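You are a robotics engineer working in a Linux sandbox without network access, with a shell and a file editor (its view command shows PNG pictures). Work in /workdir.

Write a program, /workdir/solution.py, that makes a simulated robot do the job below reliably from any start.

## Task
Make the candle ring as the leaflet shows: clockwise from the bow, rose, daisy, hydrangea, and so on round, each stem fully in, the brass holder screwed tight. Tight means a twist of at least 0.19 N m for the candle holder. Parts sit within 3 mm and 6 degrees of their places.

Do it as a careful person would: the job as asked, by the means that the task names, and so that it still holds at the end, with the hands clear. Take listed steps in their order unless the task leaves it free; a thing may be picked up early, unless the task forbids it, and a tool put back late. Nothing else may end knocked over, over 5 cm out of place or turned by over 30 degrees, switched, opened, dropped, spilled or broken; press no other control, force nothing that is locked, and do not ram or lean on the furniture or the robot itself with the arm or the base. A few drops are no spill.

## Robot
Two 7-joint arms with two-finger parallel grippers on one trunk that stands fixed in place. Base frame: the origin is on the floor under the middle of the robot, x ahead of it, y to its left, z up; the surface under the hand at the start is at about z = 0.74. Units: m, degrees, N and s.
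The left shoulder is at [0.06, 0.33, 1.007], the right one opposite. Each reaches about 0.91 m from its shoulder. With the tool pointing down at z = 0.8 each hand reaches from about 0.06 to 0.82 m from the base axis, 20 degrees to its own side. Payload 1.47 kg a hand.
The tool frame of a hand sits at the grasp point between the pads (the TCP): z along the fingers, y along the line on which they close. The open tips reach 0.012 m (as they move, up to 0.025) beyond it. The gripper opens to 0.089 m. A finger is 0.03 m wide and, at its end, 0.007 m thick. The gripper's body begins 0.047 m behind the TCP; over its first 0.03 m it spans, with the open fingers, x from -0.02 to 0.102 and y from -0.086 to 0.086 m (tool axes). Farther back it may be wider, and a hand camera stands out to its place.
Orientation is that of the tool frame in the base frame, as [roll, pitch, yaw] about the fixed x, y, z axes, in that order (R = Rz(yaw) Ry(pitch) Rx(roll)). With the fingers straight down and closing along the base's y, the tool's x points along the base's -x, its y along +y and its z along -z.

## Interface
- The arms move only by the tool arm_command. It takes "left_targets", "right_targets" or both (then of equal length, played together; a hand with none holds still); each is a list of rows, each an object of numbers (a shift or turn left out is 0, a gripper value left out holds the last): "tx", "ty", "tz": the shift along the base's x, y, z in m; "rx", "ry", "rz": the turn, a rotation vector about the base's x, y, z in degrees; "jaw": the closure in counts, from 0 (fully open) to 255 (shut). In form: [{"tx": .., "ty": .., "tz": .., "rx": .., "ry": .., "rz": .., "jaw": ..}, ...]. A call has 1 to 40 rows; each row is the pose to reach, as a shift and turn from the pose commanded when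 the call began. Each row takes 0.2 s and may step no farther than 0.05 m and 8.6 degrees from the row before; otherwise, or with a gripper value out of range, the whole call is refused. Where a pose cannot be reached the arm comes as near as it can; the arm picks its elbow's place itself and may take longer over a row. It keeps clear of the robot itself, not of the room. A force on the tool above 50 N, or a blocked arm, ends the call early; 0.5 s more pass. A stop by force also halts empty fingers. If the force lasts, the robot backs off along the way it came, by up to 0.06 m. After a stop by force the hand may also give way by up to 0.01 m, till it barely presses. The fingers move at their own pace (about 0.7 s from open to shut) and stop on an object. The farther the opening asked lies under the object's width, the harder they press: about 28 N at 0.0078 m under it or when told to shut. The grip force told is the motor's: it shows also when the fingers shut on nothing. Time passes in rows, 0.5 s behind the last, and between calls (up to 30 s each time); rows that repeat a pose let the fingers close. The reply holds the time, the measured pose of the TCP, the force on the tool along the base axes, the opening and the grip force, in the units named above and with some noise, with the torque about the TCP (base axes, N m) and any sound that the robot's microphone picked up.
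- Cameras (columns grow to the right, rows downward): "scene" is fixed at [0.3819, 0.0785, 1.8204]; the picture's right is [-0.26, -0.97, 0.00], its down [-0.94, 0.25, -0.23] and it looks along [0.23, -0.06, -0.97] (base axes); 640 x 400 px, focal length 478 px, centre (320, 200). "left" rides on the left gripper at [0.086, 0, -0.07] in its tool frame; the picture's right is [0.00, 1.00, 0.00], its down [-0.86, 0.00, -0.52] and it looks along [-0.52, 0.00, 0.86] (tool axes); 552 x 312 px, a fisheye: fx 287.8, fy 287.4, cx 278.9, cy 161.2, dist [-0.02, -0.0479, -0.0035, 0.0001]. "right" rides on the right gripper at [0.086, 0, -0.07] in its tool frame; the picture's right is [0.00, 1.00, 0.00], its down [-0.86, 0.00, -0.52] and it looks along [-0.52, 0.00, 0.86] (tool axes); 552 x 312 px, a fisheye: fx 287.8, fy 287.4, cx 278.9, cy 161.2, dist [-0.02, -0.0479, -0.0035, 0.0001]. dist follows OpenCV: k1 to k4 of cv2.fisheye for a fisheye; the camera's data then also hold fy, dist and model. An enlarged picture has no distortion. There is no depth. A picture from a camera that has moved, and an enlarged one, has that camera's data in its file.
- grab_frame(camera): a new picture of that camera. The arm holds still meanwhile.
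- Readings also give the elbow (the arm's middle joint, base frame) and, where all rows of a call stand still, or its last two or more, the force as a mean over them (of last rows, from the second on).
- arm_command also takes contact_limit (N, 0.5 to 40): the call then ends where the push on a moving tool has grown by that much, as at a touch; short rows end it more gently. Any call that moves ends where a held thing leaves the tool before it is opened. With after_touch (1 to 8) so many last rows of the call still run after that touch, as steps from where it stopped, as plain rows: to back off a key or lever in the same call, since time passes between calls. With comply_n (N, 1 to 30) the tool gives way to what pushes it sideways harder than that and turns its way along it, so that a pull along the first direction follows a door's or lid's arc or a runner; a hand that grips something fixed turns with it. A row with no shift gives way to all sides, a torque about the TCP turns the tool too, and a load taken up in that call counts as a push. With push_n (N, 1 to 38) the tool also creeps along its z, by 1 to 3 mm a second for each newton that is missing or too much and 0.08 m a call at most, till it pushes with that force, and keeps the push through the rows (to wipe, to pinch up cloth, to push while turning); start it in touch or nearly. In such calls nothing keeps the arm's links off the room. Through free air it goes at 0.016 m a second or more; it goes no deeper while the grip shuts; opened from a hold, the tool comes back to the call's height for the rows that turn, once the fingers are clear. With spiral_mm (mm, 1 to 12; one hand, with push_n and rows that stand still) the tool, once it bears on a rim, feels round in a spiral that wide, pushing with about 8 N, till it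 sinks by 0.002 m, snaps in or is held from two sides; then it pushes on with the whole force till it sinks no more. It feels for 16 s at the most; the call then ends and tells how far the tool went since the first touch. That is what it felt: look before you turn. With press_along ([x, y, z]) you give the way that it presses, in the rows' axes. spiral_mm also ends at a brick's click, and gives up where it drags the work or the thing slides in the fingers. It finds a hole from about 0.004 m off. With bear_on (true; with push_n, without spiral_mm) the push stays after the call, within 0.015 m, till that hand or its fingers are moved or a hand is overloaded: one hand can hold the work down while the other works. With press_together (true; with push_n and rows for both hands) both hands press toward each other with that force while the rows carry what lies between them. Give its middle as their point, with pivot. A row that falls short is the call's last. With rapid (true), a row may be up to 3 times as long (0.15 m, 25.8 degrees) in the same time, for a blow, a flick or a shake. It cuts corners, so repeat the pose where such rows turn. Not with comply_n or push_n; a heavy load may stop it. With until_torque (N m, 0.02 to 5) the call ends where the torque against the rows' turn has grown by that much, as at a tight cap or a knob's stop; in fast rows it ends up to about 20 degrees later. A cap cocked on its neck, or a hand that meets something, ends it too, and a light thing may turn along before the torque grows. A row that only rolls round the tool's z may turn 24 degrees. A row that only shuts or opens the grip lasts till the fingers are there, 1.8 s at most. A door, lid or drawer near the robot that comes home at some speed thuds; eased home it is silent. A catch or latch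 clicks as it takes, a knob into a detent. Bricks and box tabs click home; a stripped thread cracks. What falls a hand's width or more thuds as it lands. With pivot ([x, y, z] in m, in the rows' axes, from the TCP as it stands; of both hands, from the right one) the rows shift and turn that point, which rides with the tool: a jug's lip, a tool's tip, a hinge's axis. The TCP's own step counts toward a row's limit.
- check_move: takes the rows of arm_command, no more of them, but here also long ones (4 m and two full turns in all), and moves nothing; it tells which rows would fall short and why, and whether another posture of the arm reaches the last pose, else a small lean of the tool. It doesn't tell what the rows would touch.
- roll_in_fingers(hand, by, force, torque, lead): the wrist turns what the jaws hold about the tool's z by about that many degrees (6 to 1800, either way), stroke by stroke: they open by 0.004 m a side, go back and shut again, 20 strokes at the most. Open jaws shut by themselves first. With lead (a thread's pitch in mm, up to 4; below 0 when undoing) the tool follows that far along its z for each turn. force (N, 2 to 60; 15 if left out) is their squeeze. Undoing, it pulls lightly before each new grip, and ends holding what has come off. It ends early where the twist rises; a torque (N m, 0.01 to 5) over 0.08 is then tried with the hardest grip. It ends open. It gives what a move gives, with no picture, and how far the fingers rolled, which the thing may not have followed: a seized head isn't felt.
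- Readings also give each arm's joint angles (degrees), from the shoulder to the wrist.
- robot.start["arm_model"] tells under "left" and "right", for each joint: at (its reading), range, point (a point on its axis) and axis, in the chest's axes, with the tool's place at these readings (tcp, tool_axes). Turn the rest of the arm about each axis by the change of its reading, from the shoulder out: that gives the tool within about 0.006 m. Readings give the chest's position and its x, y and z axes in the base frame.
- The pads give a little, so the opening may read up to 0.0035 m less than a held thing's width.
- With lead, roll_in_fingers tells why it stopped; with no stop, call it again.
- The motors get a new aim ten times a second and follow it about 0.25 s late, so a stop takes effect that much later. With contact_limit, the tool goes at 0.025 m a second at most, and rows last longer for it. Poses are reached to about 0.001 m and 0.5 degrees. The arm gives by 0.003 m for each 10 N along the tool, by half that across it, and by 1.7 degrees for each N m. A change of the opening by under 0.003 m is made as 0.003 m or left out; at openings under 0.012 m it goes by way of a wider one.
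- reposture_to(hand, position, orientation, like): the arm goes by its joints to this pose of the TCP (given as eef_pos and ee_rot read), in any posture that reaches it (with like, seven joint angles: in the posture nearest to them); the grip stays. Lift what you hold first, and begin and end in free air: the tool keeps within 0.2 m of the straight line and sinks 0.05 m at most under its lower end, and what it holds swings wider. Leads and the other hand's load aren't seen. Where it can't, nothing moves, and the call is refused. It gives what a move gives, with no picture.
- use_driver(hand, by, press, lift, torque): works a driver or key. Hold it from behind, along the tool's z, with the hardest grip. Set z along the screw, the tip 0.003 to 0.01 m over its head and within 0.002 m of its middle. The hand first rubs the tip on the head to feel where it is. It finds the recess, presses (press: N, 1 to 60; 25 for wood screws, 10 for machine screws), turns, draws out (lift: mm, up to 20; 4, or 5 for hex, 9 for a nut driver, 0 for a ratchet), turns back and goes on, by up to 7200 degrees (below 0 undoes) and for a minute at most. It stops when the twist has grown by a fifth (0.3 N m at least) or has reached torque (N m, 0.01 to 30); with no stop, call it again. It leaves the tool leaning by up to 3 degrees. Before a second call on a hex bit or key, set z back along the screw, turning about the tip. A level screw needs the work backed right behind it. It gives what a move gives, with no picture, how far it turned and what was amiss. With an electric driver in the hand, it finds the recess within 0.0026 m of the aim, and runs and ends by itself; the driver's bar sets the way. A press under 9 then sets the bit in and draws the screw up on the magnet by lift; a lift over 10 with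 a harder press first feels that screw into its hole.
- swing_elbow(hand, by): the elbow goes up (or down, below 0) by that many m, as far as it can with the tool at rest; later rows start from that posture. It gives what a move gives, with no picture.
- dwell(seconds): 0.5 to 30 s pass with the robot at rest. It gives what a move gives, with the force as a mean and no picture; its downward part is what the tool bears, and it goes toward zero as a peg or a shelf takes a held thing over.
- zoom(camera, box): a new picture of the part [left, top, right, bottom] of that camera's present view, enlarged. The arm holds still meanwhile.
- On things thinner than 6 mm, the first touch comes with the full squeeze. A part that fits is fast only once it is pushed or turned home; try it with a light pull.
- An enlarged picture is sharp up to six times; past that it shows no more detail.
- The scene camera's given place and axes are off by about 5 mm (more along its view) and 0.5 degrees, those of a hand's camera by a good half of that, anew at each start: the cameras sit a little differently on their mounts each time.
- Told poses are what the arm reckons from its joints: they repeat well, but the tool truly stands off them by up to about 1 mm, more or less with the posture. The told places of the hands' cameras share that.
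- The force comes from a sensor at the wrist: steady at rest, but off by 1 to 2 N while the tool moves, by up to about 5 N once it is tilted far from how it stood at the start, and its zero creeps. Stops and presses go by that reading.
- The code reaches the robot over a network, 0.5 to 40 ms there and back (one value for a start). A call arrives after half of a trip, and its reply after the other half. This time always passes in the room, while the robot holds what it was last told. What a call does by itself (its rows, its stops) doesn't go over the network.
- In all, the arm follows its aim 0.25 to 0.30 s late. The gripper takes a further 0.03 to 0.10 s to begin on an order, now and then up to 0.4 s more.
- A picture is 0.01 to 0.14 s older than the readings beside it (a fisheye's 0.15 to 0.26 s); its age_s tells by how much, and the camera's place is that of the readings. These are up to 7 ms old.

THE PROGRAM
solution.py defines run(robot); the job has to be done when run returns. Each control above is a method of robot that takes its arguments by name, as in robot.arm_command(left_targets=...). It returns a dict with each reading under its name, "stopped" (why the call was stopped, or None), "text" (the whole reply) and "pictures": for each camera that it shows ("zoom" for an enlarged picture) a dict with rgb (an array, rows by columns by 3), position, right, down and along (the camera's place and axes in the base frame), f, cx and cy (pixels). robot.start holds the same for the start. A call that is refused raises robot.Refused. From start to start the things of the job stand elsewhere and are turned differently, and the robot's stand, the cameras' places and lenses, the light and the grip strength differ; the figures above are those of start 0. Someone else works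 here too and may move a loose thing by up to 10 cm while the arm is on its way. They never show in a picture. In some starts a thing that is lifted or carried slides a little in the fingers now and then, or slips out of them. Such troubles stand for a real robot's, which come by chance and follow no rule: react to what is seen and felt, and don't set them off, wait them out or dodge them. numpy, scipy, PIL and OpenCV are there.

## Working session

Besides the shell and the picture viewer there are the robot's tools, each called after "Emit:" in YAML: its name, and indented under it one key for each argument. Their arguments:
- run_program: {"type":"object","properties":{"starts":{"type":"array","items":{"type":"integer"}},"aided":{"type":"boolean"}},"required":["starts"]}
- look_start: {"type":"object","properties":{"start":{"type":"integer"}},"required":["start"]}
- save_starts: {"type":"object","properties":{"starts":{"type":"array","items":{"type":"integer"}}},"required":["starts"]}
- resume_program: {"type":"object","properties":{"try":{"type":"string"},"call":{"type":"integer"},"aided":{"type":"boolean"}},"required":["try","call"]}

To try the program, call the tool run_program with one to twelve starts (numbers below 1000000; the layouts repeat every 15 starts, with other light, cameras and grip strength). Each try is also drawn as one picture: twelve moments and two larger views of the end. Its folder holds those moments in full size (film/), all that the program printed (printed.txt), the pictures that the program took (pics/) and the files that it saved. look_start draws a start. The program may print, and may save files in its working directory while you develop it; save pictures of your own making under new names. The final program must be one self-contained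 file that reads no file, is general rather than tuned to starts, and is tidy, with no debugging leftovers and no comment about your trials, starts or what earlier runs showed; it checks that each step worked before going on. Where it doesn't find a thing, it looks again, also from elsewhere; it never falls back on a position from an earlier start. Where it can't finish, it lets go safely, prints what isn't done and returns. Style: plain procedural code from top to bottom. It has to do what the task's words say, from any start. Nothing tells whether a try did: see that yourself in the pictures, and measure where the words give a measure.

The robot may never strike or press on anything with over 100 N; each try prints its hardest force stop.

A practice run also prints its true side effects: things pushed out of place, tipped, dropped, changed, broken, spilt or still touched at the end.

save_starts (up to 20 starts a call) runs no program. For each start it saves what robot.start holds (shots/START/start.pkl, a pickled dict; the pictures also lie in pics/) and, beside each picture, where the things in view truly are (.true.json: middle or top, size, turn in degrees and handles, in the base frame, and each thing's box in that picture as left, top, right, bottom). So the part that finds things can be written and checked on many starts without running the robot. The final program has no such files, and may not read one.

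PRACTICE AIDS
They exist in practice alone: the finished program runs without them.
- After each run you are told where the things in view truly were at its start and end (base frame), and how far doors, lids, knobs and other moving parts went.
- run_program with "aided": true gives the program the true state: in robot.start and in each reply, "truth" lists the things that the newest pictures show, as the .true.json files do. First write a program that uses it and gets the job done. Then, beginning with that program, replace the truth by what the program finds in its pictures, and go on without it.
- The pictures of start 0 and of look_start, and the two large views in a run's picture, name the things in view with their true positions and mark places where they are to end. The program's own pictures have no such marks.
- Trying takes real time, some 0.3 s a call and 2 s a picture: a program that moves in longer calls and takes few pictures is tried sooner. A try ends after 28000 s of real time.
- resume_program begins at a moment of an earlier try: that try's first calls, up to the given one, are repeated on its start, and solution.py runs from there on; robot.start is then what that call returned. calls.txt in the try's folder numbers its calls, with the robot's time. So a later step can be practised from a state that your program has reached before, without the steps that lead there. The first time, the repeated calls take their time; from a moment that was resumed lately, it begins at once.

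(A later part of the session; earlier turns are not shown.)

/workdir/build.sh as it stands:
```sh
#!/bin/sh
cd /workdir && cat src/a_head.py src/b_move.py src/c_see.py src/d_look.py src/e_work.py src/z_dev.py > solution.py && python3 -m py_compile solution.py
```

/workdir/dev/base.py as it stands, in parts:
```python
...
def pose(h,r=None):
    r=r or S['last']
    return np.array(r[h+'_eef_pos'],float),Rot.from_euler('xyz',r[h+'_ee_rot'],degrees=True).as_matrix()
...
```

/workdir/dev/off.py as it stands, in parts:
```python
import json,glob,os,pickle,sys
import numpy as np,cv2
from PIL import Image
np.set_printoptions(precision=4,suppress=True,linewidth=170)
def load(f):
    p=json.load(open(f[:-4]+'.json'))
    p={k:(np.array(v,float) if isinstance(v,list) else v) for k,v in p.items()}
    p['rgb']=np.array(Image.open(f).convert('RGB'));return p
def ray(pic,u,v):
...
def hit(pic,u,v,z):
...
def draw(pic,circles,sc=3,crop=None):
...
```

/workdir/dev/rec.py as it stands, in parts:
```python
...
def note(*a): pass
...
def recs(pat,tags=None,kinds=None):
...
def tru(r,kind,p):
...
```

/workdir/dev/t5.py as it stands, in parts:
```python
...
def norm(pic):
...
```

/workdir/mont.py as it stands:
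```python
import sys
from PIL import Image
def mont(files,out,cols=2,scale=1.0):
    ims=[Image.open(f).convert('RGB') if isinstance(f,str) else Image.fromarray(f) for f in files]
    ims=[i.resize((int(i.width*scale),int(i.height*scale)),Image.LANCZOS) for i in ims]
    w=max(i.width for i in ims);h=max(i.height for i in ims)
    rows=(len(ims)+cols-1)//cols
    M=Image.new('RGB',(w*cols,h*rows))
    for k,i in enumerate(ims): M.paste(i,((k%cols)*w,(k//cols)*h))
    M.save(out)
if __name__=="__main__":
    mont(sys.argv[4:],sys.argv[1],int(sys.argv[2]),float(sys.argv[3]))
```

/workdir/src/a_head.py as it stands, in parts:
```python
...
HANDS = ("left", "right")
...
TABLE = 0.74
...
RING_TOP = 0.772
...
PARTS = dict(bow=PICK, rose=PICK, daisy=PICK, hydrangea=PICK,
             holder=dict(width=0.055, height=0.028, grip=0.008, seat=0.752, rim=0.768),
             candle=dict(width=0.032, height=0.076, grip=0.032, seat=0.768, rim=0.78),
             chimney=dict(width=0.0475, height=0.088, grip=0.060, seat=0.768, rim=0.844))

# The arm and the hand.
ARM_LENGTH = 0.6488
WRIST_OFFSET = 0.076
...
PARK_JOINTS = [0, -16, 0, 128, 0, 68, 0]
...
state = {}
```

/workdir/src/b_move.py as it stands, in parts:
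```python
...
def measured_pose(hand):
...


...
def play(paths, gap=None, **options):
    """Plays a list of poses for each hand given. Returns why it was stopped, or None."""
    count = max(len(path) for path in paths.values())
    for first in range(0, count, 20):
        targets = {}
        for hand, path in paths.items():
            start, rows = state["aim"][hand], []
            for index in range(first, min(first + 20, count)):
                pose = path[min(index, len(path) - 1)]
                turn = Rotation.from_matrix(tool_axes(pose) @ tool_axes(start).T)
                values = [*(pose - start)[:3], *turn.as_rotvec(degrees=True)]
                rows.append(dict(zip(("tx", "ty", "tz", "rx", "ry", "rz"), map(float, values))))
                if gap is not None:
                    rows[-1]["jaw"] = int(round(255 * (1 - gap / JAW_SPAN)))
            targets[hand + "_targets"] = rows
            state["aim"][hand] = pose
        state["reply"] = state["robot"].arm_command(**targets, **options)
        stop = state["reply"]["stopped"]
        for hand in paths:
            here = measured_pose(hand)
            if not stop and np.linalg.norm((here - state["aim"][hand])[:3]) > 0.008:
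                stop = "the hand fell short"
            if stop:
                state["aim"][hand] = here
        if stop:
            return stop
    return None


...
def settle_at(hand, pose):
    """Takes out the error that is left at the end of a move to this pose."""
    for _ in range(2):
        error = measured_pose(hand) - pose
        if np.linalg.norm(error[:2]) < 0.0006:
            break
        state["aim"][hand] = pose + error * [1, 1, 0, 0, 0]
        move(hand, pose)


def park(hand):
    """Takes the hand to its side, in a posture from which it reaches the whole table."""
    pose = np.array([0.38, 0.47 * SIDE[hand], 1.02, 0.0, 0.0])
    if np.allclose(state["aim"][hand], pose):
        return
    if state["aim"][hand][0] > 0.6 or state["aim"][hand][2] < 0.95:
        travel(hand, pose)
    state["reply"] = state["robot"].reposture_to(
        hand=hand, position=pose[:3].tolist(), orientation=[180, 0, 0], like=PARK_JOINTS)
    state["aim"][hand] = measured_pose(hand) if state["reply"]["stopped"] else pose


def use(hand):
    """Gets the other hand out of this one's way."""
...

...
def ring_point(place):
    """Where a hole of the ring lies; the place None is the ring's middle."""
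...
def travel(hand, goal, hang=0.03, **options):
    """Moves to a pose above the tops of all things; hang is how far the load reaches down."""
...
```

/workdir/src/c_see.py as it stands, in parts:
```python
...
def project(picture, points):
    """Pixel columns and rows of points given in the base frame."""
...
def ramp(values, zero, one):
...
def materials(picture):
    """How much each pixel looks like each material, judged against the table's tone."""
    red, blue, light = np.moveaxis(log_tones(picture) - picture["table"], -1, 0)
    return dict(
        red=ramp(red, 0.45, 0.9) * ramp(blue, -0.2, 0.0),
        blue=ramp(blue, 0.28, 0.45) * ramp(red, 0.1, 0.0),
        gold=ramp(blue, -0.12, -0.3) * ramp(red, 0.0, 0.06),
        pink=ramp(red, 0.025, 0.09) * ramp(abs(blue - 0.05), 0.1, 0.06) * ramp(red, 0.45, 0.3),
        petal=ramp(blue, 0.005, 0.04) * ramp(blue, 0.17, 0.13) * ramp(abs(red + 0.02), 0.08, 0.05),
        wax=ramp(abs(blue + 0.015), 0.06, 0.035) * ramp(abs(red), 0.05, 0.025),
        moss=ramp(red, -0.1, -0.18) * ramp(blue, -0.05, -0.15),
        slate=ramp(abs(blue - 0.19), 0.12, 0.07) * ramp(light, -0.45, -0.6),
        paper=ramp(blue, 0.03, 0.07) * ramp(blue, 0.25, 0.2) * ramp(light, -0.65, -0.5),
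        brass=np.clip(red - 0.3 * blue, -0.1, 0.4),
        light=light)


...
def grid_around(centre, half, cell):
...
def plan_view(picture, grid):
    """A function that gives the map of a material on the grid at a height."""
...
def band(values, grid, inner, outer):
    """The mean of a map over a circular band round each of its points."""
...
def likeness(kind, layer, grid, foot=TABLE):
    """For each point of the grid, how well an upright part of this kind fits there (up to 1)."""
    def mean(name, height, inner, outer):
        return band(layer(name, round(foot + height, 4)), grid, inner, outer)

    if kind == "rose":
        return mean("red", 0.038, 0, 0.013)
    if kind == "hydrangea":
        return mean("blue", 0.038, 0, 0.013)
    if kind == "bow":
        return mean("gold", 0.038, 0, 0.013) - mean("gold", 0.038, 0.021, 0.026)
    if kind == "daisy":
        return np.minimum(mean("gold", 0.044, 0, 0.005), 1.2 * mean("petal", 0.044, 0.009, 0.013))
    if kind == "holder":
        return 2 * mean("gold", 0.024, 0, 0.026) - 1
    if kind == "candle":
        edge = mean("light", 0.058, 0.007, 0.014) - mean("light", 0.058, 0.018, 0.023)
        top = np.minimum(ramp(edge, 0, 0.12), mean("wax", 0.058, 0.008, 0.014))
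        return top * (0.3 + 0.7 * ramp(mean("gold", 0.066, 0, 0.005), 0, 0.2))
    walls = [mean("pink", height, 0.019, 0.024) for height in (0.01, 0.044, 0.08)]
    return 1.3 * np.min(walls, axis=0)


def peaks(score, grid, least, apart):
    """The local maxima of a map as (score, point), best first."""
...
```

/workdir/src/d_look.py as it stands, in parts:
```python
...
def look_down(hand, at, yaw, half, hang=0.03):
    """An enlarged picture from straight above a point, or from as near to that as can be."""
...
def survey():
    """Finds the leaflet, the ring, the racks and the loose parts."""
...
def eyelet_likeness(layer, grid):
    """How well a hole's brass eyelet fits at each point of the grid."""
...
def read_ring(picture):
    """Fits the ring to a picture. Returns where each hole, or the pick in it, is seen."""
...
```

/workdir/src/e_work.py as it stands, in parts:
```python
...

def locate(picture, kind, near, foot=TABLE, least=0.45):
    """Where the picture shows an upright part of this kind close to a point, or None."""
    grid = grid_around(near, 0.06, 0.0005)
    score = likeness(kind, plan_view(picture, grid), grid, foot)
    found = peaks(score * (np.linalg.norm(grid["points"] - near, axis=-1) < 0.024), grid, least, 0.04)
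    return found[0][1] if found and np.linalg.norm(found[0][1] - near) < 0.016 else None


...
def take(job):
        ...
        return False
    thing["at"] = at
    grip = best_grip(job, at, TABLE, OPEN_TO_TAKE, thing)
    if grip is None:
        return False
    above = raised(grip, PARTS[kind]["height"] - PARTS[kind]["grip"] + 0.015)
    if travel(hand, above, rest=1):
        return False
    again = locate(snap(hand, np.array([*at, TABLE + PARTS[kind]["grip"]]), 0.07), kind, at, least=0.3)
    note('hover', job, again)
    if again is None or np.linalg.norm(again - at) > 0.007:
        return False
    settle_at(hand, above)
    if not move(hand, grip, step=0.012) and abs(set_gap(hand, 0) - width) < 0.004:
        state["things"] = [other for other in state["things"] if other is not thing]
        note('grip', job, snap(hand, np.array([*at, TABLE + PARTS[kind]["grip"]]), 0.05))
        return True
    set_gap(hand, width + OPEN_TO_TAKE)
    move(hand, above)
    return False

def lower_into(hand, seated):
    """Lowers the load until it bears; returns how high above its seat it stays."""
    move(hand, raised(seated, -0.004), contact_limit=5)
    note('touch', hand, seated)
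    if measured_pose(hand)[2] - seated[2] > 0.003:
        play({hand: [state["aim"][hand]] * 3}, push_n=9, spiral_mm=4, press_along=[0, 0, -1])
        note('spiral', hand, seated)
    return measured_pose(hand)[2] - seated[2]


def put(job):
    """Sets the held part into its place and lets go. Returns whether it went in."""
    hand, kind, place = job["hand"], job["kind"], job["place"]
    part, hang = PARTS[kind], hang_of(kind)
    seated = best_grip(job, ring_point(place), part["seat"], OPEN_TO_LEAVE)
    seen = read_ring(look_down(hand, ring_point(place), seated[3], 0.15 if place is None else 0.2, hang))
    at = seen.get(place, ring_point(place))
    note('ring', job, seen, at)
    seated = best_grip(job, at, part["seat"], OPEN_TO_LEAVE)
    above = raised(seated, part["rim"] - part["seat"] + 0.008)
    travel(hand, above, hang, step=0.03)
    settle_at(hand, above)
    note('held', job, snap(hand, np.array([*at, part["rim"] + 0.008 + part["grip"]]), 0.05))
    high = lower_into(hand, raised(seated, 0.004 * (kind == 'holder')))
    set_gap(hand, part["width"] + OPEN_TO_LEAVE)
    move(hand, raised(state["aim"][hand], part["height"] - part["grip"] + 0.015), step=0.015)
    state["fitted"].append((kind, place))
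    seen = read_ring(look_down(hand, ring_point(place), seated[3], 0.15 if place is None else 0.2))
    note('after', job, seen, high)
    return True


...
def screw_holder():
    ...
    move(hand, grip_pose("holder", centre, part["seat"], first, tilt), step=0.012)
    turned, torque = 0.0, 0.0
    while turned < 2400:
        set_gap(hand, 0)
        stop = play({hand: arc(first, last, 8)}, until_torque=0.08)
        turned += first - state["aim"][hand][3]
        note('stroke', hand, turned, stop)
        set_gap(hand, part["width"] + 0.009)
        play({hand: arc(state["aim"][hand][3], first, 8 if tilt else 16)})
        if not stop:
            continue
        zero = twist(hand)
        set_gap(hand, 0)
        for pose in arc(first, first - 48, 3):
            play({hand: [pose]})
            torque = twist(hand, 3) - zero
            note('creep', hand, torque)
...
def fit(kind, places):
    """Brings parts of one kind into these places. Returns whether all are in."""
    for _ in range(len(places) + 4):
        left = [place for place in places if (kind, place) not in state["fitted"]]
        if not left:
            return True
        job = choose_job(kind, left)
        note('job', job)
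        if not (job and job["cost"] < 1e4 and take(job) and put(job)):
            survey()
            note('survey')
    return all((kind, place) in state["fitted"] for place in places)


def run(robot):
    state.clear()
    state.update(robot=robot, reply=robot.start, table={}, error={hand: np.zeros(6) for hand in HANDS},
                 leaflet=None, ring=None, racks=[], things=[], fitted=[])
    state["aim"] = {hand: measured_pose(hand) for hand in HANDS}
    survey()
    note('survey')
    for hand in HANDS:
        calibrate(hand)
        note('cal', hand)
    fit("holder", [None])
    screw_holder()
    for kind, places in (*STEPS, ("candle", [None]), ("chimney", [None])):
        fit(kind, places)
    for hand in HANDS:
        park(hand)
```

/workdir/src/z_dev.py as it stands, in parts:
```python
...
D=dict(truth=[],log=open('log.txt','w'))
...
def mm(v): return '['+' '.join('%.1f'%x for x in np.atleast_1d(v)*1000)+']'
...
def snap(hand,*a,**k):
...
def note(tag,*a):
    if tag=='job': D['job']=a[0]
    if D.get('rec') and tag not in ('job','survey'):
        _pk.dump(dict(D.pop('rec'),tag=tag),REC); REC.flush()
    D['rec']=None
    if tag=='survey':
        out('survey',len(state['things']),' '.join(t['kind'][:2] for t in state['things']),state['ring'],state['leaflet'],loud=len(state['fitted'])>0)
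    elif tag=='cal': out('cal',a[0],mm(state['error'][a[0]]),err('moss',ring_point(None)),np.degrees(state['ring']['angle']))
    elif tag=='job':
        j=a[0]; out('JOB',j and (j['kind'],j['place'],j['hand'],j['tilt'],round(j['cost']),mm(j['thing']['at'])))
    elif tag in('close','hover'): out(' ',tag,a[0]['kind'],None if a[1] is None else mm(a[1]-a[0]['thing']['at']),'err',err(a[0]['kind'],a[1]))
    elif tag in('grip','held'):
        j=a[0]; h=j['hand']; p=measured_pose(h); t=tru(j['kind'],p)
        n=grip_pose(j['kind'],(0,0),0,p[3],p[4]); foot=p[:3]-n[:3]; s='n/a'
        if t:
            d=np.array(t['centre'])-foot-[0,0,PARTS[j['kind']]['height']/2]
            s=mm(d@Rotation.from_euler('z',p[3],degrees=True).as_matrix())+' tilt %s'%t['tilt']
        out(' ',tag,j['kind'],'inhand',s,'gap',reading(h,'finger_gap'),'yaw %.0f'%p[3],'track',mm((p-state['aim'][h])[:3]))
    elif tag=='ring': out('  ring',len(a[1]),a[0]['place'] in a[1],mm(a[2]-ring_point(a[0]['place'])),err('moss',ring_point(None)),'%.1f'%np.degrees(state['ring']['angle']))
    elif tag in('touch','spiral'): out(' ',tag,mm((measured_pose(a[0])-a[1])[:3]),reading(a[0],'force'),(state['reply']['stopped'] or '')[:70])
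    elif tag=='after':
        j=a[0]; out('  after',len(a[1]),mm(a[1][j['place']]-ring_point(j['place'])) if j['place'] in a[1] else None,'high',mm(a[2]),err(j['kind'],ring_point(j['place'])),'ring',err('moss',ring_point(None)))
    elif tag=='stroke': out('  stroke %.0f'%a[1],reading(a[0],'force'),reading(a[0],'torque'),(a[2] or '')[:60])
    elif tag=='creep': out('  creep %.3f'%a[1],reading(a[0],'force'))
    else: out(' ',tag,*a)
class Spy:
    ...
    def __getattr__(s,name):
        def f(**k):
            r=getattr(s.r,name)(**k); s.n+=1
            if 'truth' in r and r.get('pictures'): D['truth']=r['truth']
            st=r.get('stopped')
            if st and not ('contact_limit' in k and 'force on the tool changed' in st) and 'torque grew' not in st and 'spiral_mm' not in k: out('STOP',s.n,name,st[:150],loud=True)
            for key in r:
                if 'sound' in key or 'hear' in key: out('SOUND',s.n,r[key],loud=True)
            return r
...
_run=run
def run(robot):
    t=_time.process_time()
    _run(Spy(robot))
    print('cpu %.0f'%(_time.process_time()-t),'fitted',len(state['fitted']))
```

View /workdir/pics/a.png

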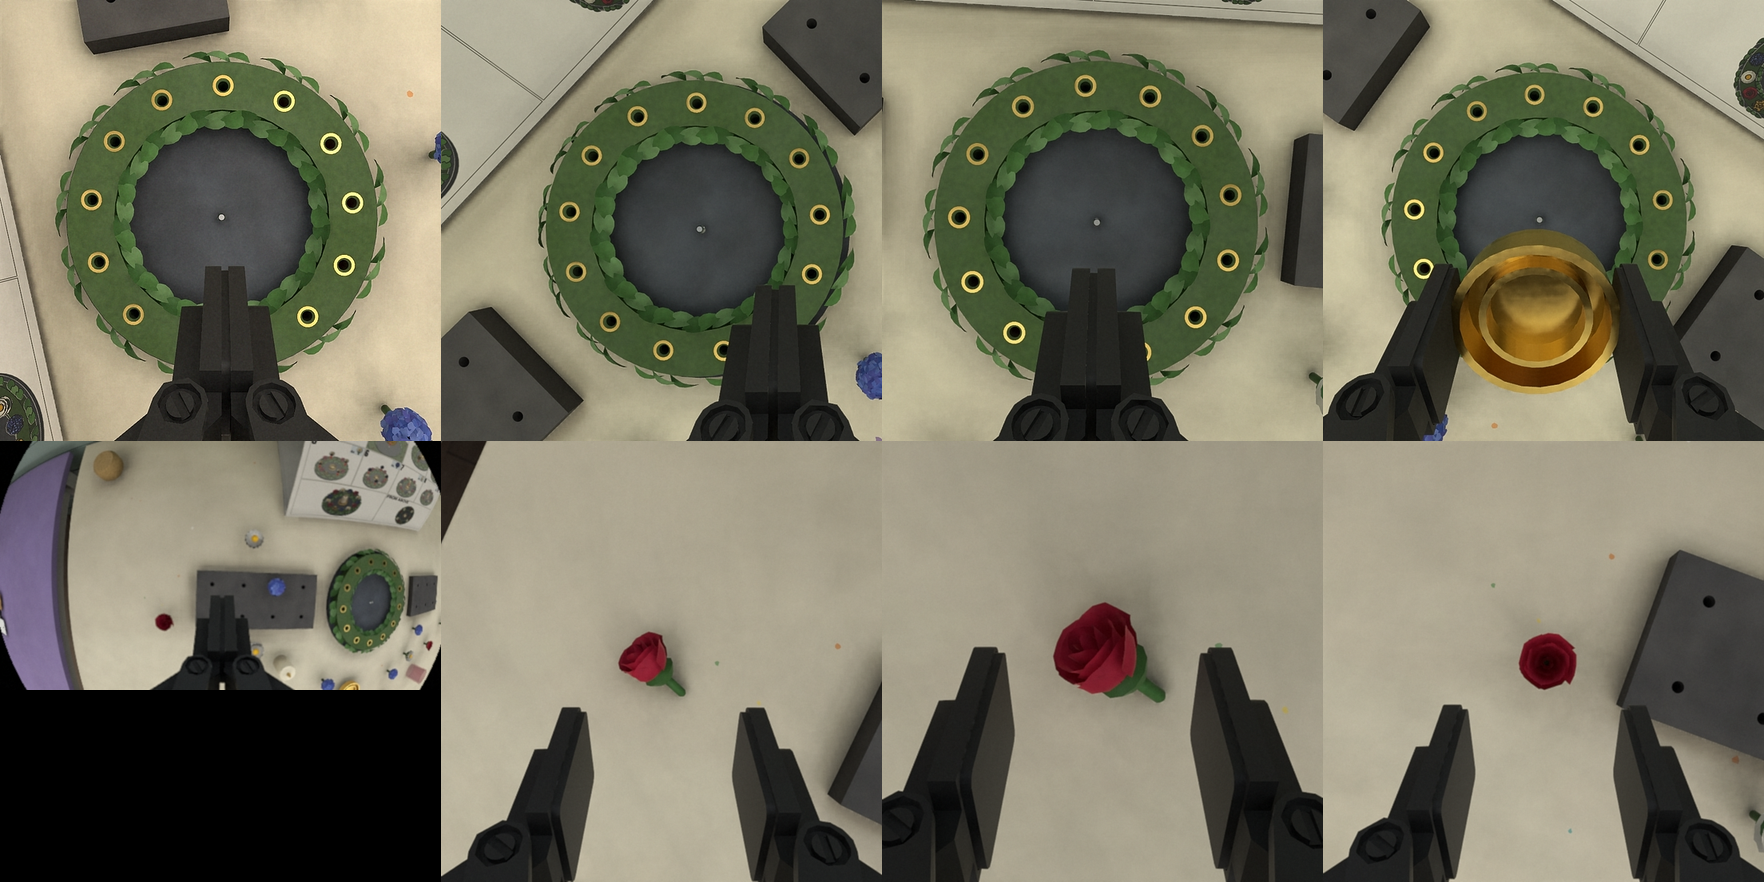

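```bash
cd /workdir
grep -h " held" runs/014_*/log.txt | awk '{gsub(/[\[\]]/,""); if ($6*$6+$7*$7+$8*$8>6 || $10>2) print}' | head -20
cat > dev/t9.py <<'E'
from rec import *
def variants(pic,grid):
    layer=plan_view(pic,grid)
    P=project(pic,np.dstack([grid['points'],np.full(grid['points'].shape[:2],RING_TOP)])).astype(np.float32)
    im=cv2.remap(pic['rgb'].astype(np.float32),P,None,cv2.INTER_LINEAR)
    return dict(brass=layer('brass',RING_TOP),R=im[...,0].copy(),sq=np.sqrt(im[...,0]),old=np.clip(im[...,0]-0.75*im[...,1]+0.5*(im[...,0]-im[...,2]),0,None))
out={}
for r in recs('014_start[2356]',('cal','ring','after')):
    if r['run']=='014_start2' and r['n']>21: continue
    m=tru(r,'moss',np.zeros(2))
    if not m: continue
    c=np.array(m['centre'][:2]); grid=grid_around(c,.11,.0006); a0=np.radians(m['yaw']+270)
    done={p for k,p in r['state']['fitted']}
    for k,v in variants(r['pic'],grid).items():
        sc=eyelet_likeness(lambda *a:v,grid)
        for place in range(13):
            if place in done: continue
            a=a0-place*2*np.pi/13; p=c+.088*np.array([np.cos(a),np.sin(a)])
            u=project(r['pic'],[*p,.772]); 
            if u[1]>280 or u.min()<10 or u.max()>540: continue
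            w=np.linalg.norm(grid['points']-p,axis=-1)<.007
            out.setdefault((r['run'],r['pic']['hand'],k),[]).append(sc[w].max())
for k,v in out.items(): print(k,len(v),np.percentile(v,[0,5,50]).round(2))
E
python3 dev/t9.py
```

```text
71 #20   held holder inhand n/a gap 0.0545 yaw 36 track 0.6 0.0 -0.1
305 #33   held rose inhand 1.8 0.5 5.0 tilt 0 gap 0.0313 yaw -12 track 0.5 0.4 -4.6
337 #39   spiral 2.2 -0.1 -2.0 -0.2  0.8  1.1 stopped in row 3 (left hand): it sank and bears again, or is held from
380 #51   held rose inhand 2.3 -1.0 -3.1 tilt 2 gap 0.0308 yaw 30 track -0.0 -0.3 0.6
479 #69   held daisy inhand 0.0 0.1 7.5 tilt 0 gap 0.0304 yaw -29 track -0.0 0.4 -6.9
487 #69   spiral 4.8 -3.6 -5.4  0.6 -0.2  2.  stopped in row 3 (left hand): it sank and bears again, or is held from
67 #20   held holder inhand n/a gap 0.0548 yaw 24 track -0.0 -0.2 1.0
75 #20   spiral -0.1 3.0 -0.2  0.3 -0.7 -0.2 stopped in row 3 (right hand): it sank and bears again, or is held fro
582 #39   held rose inhand 2.4 -0.2 0.6 tilt 0 gap 0.0304 yaw -84 track 0.3 -0.0 0.9
631 #51   held rose inhand -2.4 -0.6 0.7 tilt 0 gap 0.0317 yaw 24 track -0.4 -0.3 -0.2
717 #69   spiral -1.7 0.5 0.0 -0.5  0.4 -0.5 stopped in row 3 (right hand): it sank and bears again, or is held fro
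870 #105   spiral -2.0 0.5 -0.5 0.  0.6 0.9 stopped in row 3 (left hand): it sank and bears again, or is held from
68 #20   held holder inhand n/a gap 0.055 yaw 30 track -0.4 0.2 0.8
600 #125   held hydrangea inhand 2.0 0.5 1.3 tilt 3 gap 0.0319 yaw 6 track -0.3 0.3 0.2
('014_start2', 'left', 'brass') 7 [0.2  0.21 0.9 ]
('014_start2', 'left', 'R') 7 [0.83 0.83 0.87]
('014_start2', 'left', 'sq') 7 [0.73 0.74 0.79]
('014_start2', 'left', 'old') 7 [0.9  0.9  0.92]
('014_start2', 'right', 'brass') 20 [0.21 0.35 0.85]
('014_start2', 'right', 'R') 20 [0.59 0.71 0.79]
('014_start2', 'right', 'sq') 20 [0.59 0.66 0.72]
('014_start2', 'right', 'old') 20 [0.63 0.76 0.85]
('014_start3', 'left', 'brass') 45 [0.68 0.72 0.8 ]
('014_start3', 'left', 'R') 45 [0.83 0.83 0.86]
('014_start3', 'left', 'sq') 45 [0.72 0.73 0.78]
('014_start3', 'left', 'old') 45 [0.91 0.91 0.92]
('014_start3', 'right', 'brass') 83 [0.18 0.65 0.81]
('014_start3', 'right', 'R') 83 [0.82 0.83 0.87]
('014_start3', 'right', 'sq') 83 [0.73 0.74 0.79]
('014_start3', 'right', 'old') 83 [0.9  0.91 0.93]
('014_start5', 'left', 'brass') 110 [0.62 0.7  0.76]
('014_start5', 'left', 'R') 110 [0.82 0.83 0.86]
('014_start5', 'left', 'sq') 110 [0.7  0.72 0.77]
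('014_start5', 'left', 'old') 110 [0.89 0.9  0.91]
('014_start5', 'right', 'brass') 39 [0.61 0.67 0.74]
('014_start5', 'right', 'R') 39 [0.83 0.83 0.86]
('014_start5', 'right', 'sq') 39 [0.72 0.74 0.79]
('014_start5', 'right', 'old') 39 [0.89 0.9  0.92]
('014_start6', 'left', 'brass') 20 [0.61 0.76 0.88]
('014_start6', 'left', 'R') 20 [0.85 0.86 0.88]
('014_start6', 'left', 'sq') 20 [0.76 0.77 0.8 ]
('014_start6', 'left', 'old') 20 [0.92 0.92 0.93]
('014_start6', 'right', 'brass') 7 [0.29 0.3  0.88]
('014_start6', 'right', 'R') 7 [0.85 0.85 0.89]
('014_start6', 'right', 'sq') 7 [0.76 0.76 0.81]
('014_start6', 'right', 'old') 7 [0.91 0.91 0.94]
```

```bash
cd /workdir && python3 - <<'E'
s=open('src/c_see.py').read()
s=s.replace("        brass=np.clip(red - 0.3 * blue, -0.1, 0.4),\n","        brass=np.maximum(picture[\"rgb\"] @ [1.5, -0.75, -0.5], 0),\n")
open('src/c_see.py','w').write(s)
E
cat > dev/t10.py <<'E'
from rec import *
MARK=dict(rose=('red',.038,.021),hydrangea=('blue',.036,.021),daisy=('gold',.045,.011),bow=('gold',.038,.021),holder=('gold',.026,.033),candle=('gold',.064,.009))
res={};ims=[]
for r in recs('014_start[2356]',('close',)):
    k=r['job']['kind']; t=tru(r,k,r['job']['thing']['at'])
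    if not t or t['tilt']>5: continue
    c=np.array(t['centre'][:2]); near=r['job']['thing']['at']
    grid=grid_around(near,.05,.0004); layer=plan_view(r['pic'],grid); P=grid['points']
    if k=='chimney':
        m=layer('pink',.828); sc=band(m,grid,.021,.0237)-band(m,grid,.0245,.027)
        f=peaks(sc,grid,.1,.03)[0]; p=f[1]; q=f[0]
    else:
        mat,h,R=MARK[k]; m=layer(mat,TABLE+h); p=near
        if k=='bow': m=cv2.morphologyEx(m,cv2.MORPH_CLOSE,cv2.getStructuringElement(2,(25,25)))
        for i in range(4):
            w=m*(np.linalg.norm(P-p,axis=-1)<R); p=np.tensordot(w,P,2)/w.sum()
        q=np.sqrt(w.sum()/np.pi)*.4
    e=(p-c)*1000; a=np.radians(t['yaw']); own=e@np.array([[np.cos(a),-np.sin(a)],[np.sin(a),np.cos(a)]])
    res.setdefault(k,[]).append((*e,*own,q,r['run'][-1:]=='2' and r['pic']['hand']=='right'))
    if k in('rose','candle','chimney','bow') and len(res[k])<=(12 if k=='rose' else 4):
        uv=project(r['pic'],np.dstack([P,np.full(P.shape[:2],{'candle':.8,'chimney':.828}.get(k,.778))])).astype(np.float32)
        im=cv2.remap(r['pic']['rgb'],uv,None,1); j=((c-P[0,0])/.0004).round().astype(int); cv2.drawMarker(im,(int(j[1]),int(j[0])),(0,255,0),0,9)
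        ims.append((k,np.hstack([im[55:-55,55:-55],np.dstack([(m[55:-55,55:-55]*255).astype(np.uint8)]*3)])))
for k,v in res.items():
    v=np.array(v); v=v[v[:,5]==0]; print(k,len(v),'world',v[:,:2].mean(0).round(1),v[:,:2].std(0).round(1),'own',v[:,2:4].mean(0).round(1),v[:,2:4].std(0).round(1),'max',np.hypot(*v[:,:2].T).max().round(1),'size',v[:,4].min().round(2),v[:,4].max().round(2))
mont([i for k,i in sorted(ims,key=lambda x:x[0])],'pics/a.png',6,1)
E
python3 dev/t10.py
```

```text
bow 3 world [0.2 0.3] [1.7 1.1] own [-0.7  0.9] [0.6 1.6] max 2.7 size 15.69 15.81
rose 10 world [-0.3 -0.2] [1.3 1.1] own [0.5 1.1] [0.9 0.9] max 3.3 size 15.48 15.87
daisy 12 world [-0.2  0.2] [1.1 1. ] own [ 0.2 -0.2] [0.9 1.2] max 2.6 size 5.93 6.04
hydrangea 15 world [-0.1  0.3] [1. 1.] own [0.6 0.3] [1.  0.8] max 2.2 size 14.69 15.51
candle 7 world [-1.1  0. ] [0.4 0.4] own [-0.6  0.7] [0.6 0.5] max 1.5 size 2.49 2.74
chimney 10 world [ 0.6 -0.6] [1.3 0.6] own [ 0.7 -0.2] [1.4 0.5] max 2.6 size 0.94 0.98
```

View /workdir/pics/a.png

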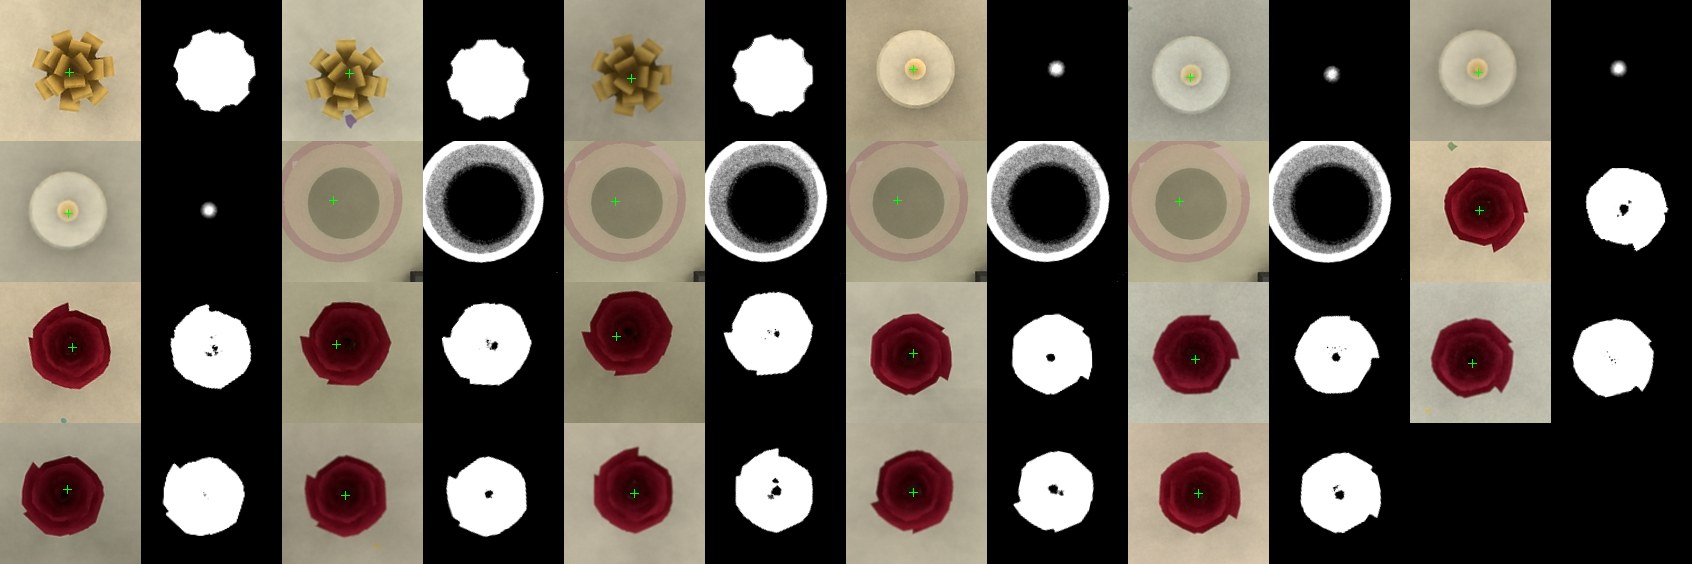

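```bash
cd /workdir && python3 - <<'E'
def sub(f,*pairs):
    s=open(f).read()
    for a,b in pairs:
        assert a in s,(f,a)
        s=s.replace(a,b)
    open(f,'w').write(s)
sub('src/c_see.py',
('''        top = np.minimum(ramp(edge, 0, 0.12), mean("wax", 0.058, 0.008, 0.014))
        return top * (0.3 + 0.7 * ramp(mean("gold", 0.066, 0, 0.005), 0, 0.2))
''','''        flame = ramp(mean("gold", 0.066, 0, 0.005), 0, 0.18)
        return flame * mean("wax", 0.058, 0.008, 0.014) * (0.55 + 0.45 * ramp(edge, 0, 0.12))
'''),
('''    return 1.3 * np.min(walls, axis=0)
''','''    rim = mean("pink", 0.088, 0.021, 0.0237) - mean("pink", 0.088, 0.0245, 0.027)
    return np.maximum(np.min(walls, axis=0), rim)
'''))
sub('src/b_move.py',
('''            if stop:
                state["aim"][hand] = here
''','''            if stop or "push_n" in options:
                state["aim"][hand] = here
'''),
('''        if np.linalg.norm(error[:2]) < 0.0006:
            break
        state["aim"][hand] = pose + error * [1, 1, 0, 0, 0]
''','''        if np.linalg.norm(error[:2]) < 0.0006 and abs(error[2]) < 0.001 and max(abs(error[3:])) < 0.7:
            break
        state["aim"][hand] = pose + error
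'''),
('''    if state["aim"][hand][0] > 0.6 or state["aim"][hand][2] < 0.95:
        travel(hand, pose)
    state["reply"] = state["robot"].reposture_to(
        hand=hand, position=pose[:3].tolist(), orientation=[180, 0, 0], like=PARK_JOINTS)
    state["aim"][hand] = measured_pose(hand) if state["reply"]["stopped"] else pose
''','''    travel(hand, pose, step=0.048)
    try:
        state["reply"] = state["robot"].reposture_to(
            hand=hand, position=pose[:3].tolist(), orientation=[180, 0, 0], like=PARK_JOINTS)
    except state["robot"].Refused:
        return
    state["aim"][hand] = measured_pose(hand) if state["reply"]["stopped"] else pose
'''))
sub('src/e_work.py',
('''def locate(picture, kind, near, foot=TABLE, least=0.45):
    """Where the picture shows an upright part of this kind close to a point, or None."""
    grid = grid_around(near, 0.06, 0.0005)
    score = likeness(kind, plan_view(picture, grid), grid, foot)
    found = peaks(score * (np.linalg.norm(grid["points"] - near, axis=-1) < 0.024), grid, least, 0.04)
    return found[0][1] if found and np.linalg.norm(found[0][1] - near) < 0.016 else None
''','''def locate(picture, kind, near, foot=TABLE):
    """The middle of an upright part of this kind that is seen from above near a point, or None."""
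    grid = grid_around(near, 0.06, 0.0005)
    layer = plan_view(picture, grid)
    score = likeness(kind, layer, grid, foot) * (np.linalg.norm(grid["points"] - near, axis=-1) < 0.024)
    found = peaks(score, grid, 0.4, 0.04)
    if not found or np.linalg.norm(found[0][1] - near) > 0.016:
        return None
    point = found[0][1]
    if kind != "chimney":
        material, height, radius = MARKS[kind]
        mark = cv2.morphologyEx(layer(material, foot + height), cv2.MORPH_CLOSE,
                                cv2.getStructuringElement(cv2.MORPH_ELLIPSE, (17, 17)))
        for _ in range(3):
            weight = mark * (np.linalg.norm(grid["points"] - point, axis=-1) < radius)
            point = np.tensordot(weight, grid["points"], 2) / weight.sum()
    return point


def still_there(picture, kind, at):
    """Whether the picture shows the part upright at this point."""
    grid = grid_around(at, 0.035, 0.001)
    score = likeness(kind, plan_view(picture, grid), grid)
    note('score', kind, score[np.linalg.norm(grid["points"] - at, axis=-1) < 0.003].max())
    return score[np.linalg.norm(grid["points"] - at, axis=-1) < 0.003].max() > 0.3
'''),
('''    again = locate(snap(hand, np.array([*at, TABLE + PARTS[kind]["grip"]]), 0.07), kind, at, least=0.3)
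    note('hover', job, again)
    if again is None or np.linalg.norm(again - at) > 0.007:
        return False
''','''    if not still_there(snap(hand, np.array([*at, TABLE + PARTS[kind]["grip"]]), 0.07), kind, at):
        return False
'''),
("8 if tilt else 16","8"),
('''    if measured_pose(hand)[2] - seated[2] > 0.003:''','''    if measured_pose(hand)[2] - seated[2] > 0.0018:'''),
('''    at = seen.get(place, ring_point(place))
''','''    if not seen:
        survey()
        use(hand)
        seen = read_ring(look_down(hand, ring_point(place), seated[3], 0.15 if place is None else 0.2, hang))
    at = seen.get(place, ring_point(place))
'''),
("len(places) + 4","len(places) + 2"),
('''    survey()
    note('survey')
    for hand in HANDS:
        calibrate''','''    for hand in HANDS:
        if abs(state["aim"][hand][3]) > 120:
            state["aim"][hand][3] = state["aim"][hand][3] % 360 - 360 * (state["reply"][hand + "_joint angles"][6] > 0)
    survey()
    note('survey')
    for hand in HANDS:
        calibrate'''))
sub('src/a_head.py',('''
# The arm and''','''# What marks a part's middle from above: material, its height over the foot, a radius that holds it.
MARKS = dict(bow=("gold", 0.038, 0.021), rose=("red", 0.038, 0.021), daisy=("gold", 0.045, 0.011),
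             hydrangea=("blue", 0.036, 0.021), holder=("gold", 0.026, 0.033), candle=("gold", 0.064, 0.009))

# The arm and'''))
sub('src/z_dev.py',
(''',state['ring'],state['leaflet'],loud=len(state['fitted'])>0)''',''',mm(state['ring']['centre']))'''),
("out('SOUND',s.n,r[key],loud=True)","out('SOUND',s.n,r[key])"),("st[:150],loud=True)","st[:150])"),
("    _run(Spy(robot))\n","""    try: _run(Spy(robot))
    except Exception:
        import traceback; tb=traceback.format_exc(); out(tb); print('CRASH',tb[-150:])
"""),
("            if 'truth' in r and r.get('pictures'): D['truth']=r['truth']\n","""            if 'truth' in r and r.get('pictures'): D['truth']=r['truth']
"""))
open('dev/sub.py','w').write('''def sub(f,*pairs):
    f='/workdir/src/'+f+'.py'; s=open(f).read()
    for a,b in pairs:
        assert s.count(a)==1,(f,s.count(a),a)
        s=s.replace(a,b)
    open(f,'w').write(s)
''')
E
./build.sh; cat > dev/t11.py <<'E'
from rec import *
res={}
for r in recs('014_start[2356]',('close','hover')):
    k=r['job']['kind']; t=tru(r,k,r['job']['thing']['at'])
    if not t or t['tilt']>5: continue
    c=np.array(t['centre'][:2]); grid=grid_around(c,0.035,0.001)
    sc=likeness(k,plan_view(r['pic'],grid),grid)
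    res.setdefault((k,r['tag']),[]).append(sc[np.linalg.norm(grid['points']-c,axis=-1)<.003].max())
    if r['tag']=='close':
        p=locate(r['pic'],k,r['job']['thing']['at'])
        if p is None or np.linalg.norm(p-c)>.003: print(r['run'],r['n'],k,p,c)
for k,v in sorted(res.items()): print(k,np.sort(v)[:3].round(2))
E
python3 dev/t11.py; python3 dev/t7.py | tail -7 | cut -c1-220
```

```text
014_start2 41 rose [ 0.7849 -0.2777] [ 0.785 -0.282]
014_start2 47 rose [ 0.8327 -0.1469] [ 0.834 -0.152]
014_start2 89 hydrangea [ 0.5097 -0.1109] [ 0.511 -0.114]
014_start2 155 chimney [ 0.602 -0.234] [ 0.603 -0.237]
014_start2 164 chimney [ 0.6022 -0.2341] [ 0.603 -0.237]
014_start2 182 chimney [ 0.6021 -0.2341] [ 0.603 -0.237]
014_start3 47 rose [ 0.8767 -0.3129] [ 0.874 -0.311]
('bow', 'close') [0.94 0.94 0.94]
('bow', 'hover') [0.99 1.   1.  ]
('candle', 'close') [1. 1. 1.]
('candle', 'hover') [0.57 0.58 0.6 ]
('chimney', 'close') [0.52 0.53 0.53]
('chimney', 'hover') [0.79 0.79 0.79]
('daisy', 'close') [1. 1. 1.]
('daisy', 'hover') [0.84 0.99 1.  ]
('hydrangea', 'close') [1. 1. 1.]
('hydrangea', 'hover') [1. 1. 1.]
('rose', 'close') [0.97 0.97 0.98]
('rose', 'hover') [0.98 0.99 0.99]
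bow true [0.88 0.94 0.94 0.95] 0.97 err max 0.0117 false [(0.55, 21, array([ 0.4 , -0.13]), 'holder'), (0.51, 17, array([ 0.5 , -0.27]), 'holder'), (0.51, 19, array([ 0.81, -0.28]), 'holder')]
rose true [0.69 0.81 0.81 0.83] 0.94 err max 0.0127 false [(0.13, 15, array([ 0.49, -0.28]), 'rose')]
daisy true [0.48 0.53 0.54 0.6 ] 0.91 err max 0.0105 false [(0.51, 23, array([0.66, 0.09]), 'bow'), (0.33, 23, array([0.63, 0.1 ]), 'bow'), (0.28, 26, array([ 0.84, -0.63]), 'holder')]
hydrangea true [0.87 0.89 0.91 0.92] 0.97 err max 0.012 false [(0.18, 19, array([ 0.39, -0.04]), 'hydrangea'), (0.17, 22, array([0.84, 0.66]), 'bow'), (0.17, 22, array([0.81, 0.66]), 'bow')]
holder true [0.68 0.87 0.94 0.95] 0.98 err max 0.0153 false []
candle true [0.69 0.8  0.88 0.88] 0.94 err max 0.0102 false [(0.77, 18, array([ 0.89, -0.65]), 'hydrangea'), (0.73, 18, array([ 0.84, -0.65]), 'hydrangea'), (0.66, 15, array([ 0.85, -0.61]), 'chimney')]
chimney true [0.45 0.57 0.6  0.68] 0.74 err max 0.01 false [(0.37, 24, array([ 0.44, -0.33]), 'chimney'), (0.37, 27, array([ 0.7 , -0.37]), 'chimney'), (0.36, 24, array([ 0.47, -0.33]), 'chimney')]
```

```bash
cd /workdir && python3 - <<'E'
import sys; sys.path.insert(0,'dev')
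from sub import sub
sub('c_see',('''        return flame * mean("wax", 0.058, 0.008, 0.014) * (0.55 + 0.45 * ramp(edge, 0, 0.12))''','''        wax = ramp(mean("wax", 0.058, 0.008, 0.014), 0.5, 0.9)
        return flame * wax * (0.55 + 0.45 * ramp(edge, 0, 0.12))'''))
E
./build.sh; python3 dev/t7.py | grep ^candle | cut -c1-220; python3 dev/t11.py | grep candle
```

```text
candle true [0.74 0.81 0.88 0.89] 0.96 err max 0.0102 false [(0.78, 18, array([ 0.89, -0.65]), 'hydrangea'), (0.76, 18, array([ 0.84, -0.65]), 'hydrangea'), (0.63, 24, array([ 0.84, -0.64]), 'daisy')]
('candle', 'close') [1. 1. 1.]
('candle', 'hover') [0.6  0.62 0.63]
```

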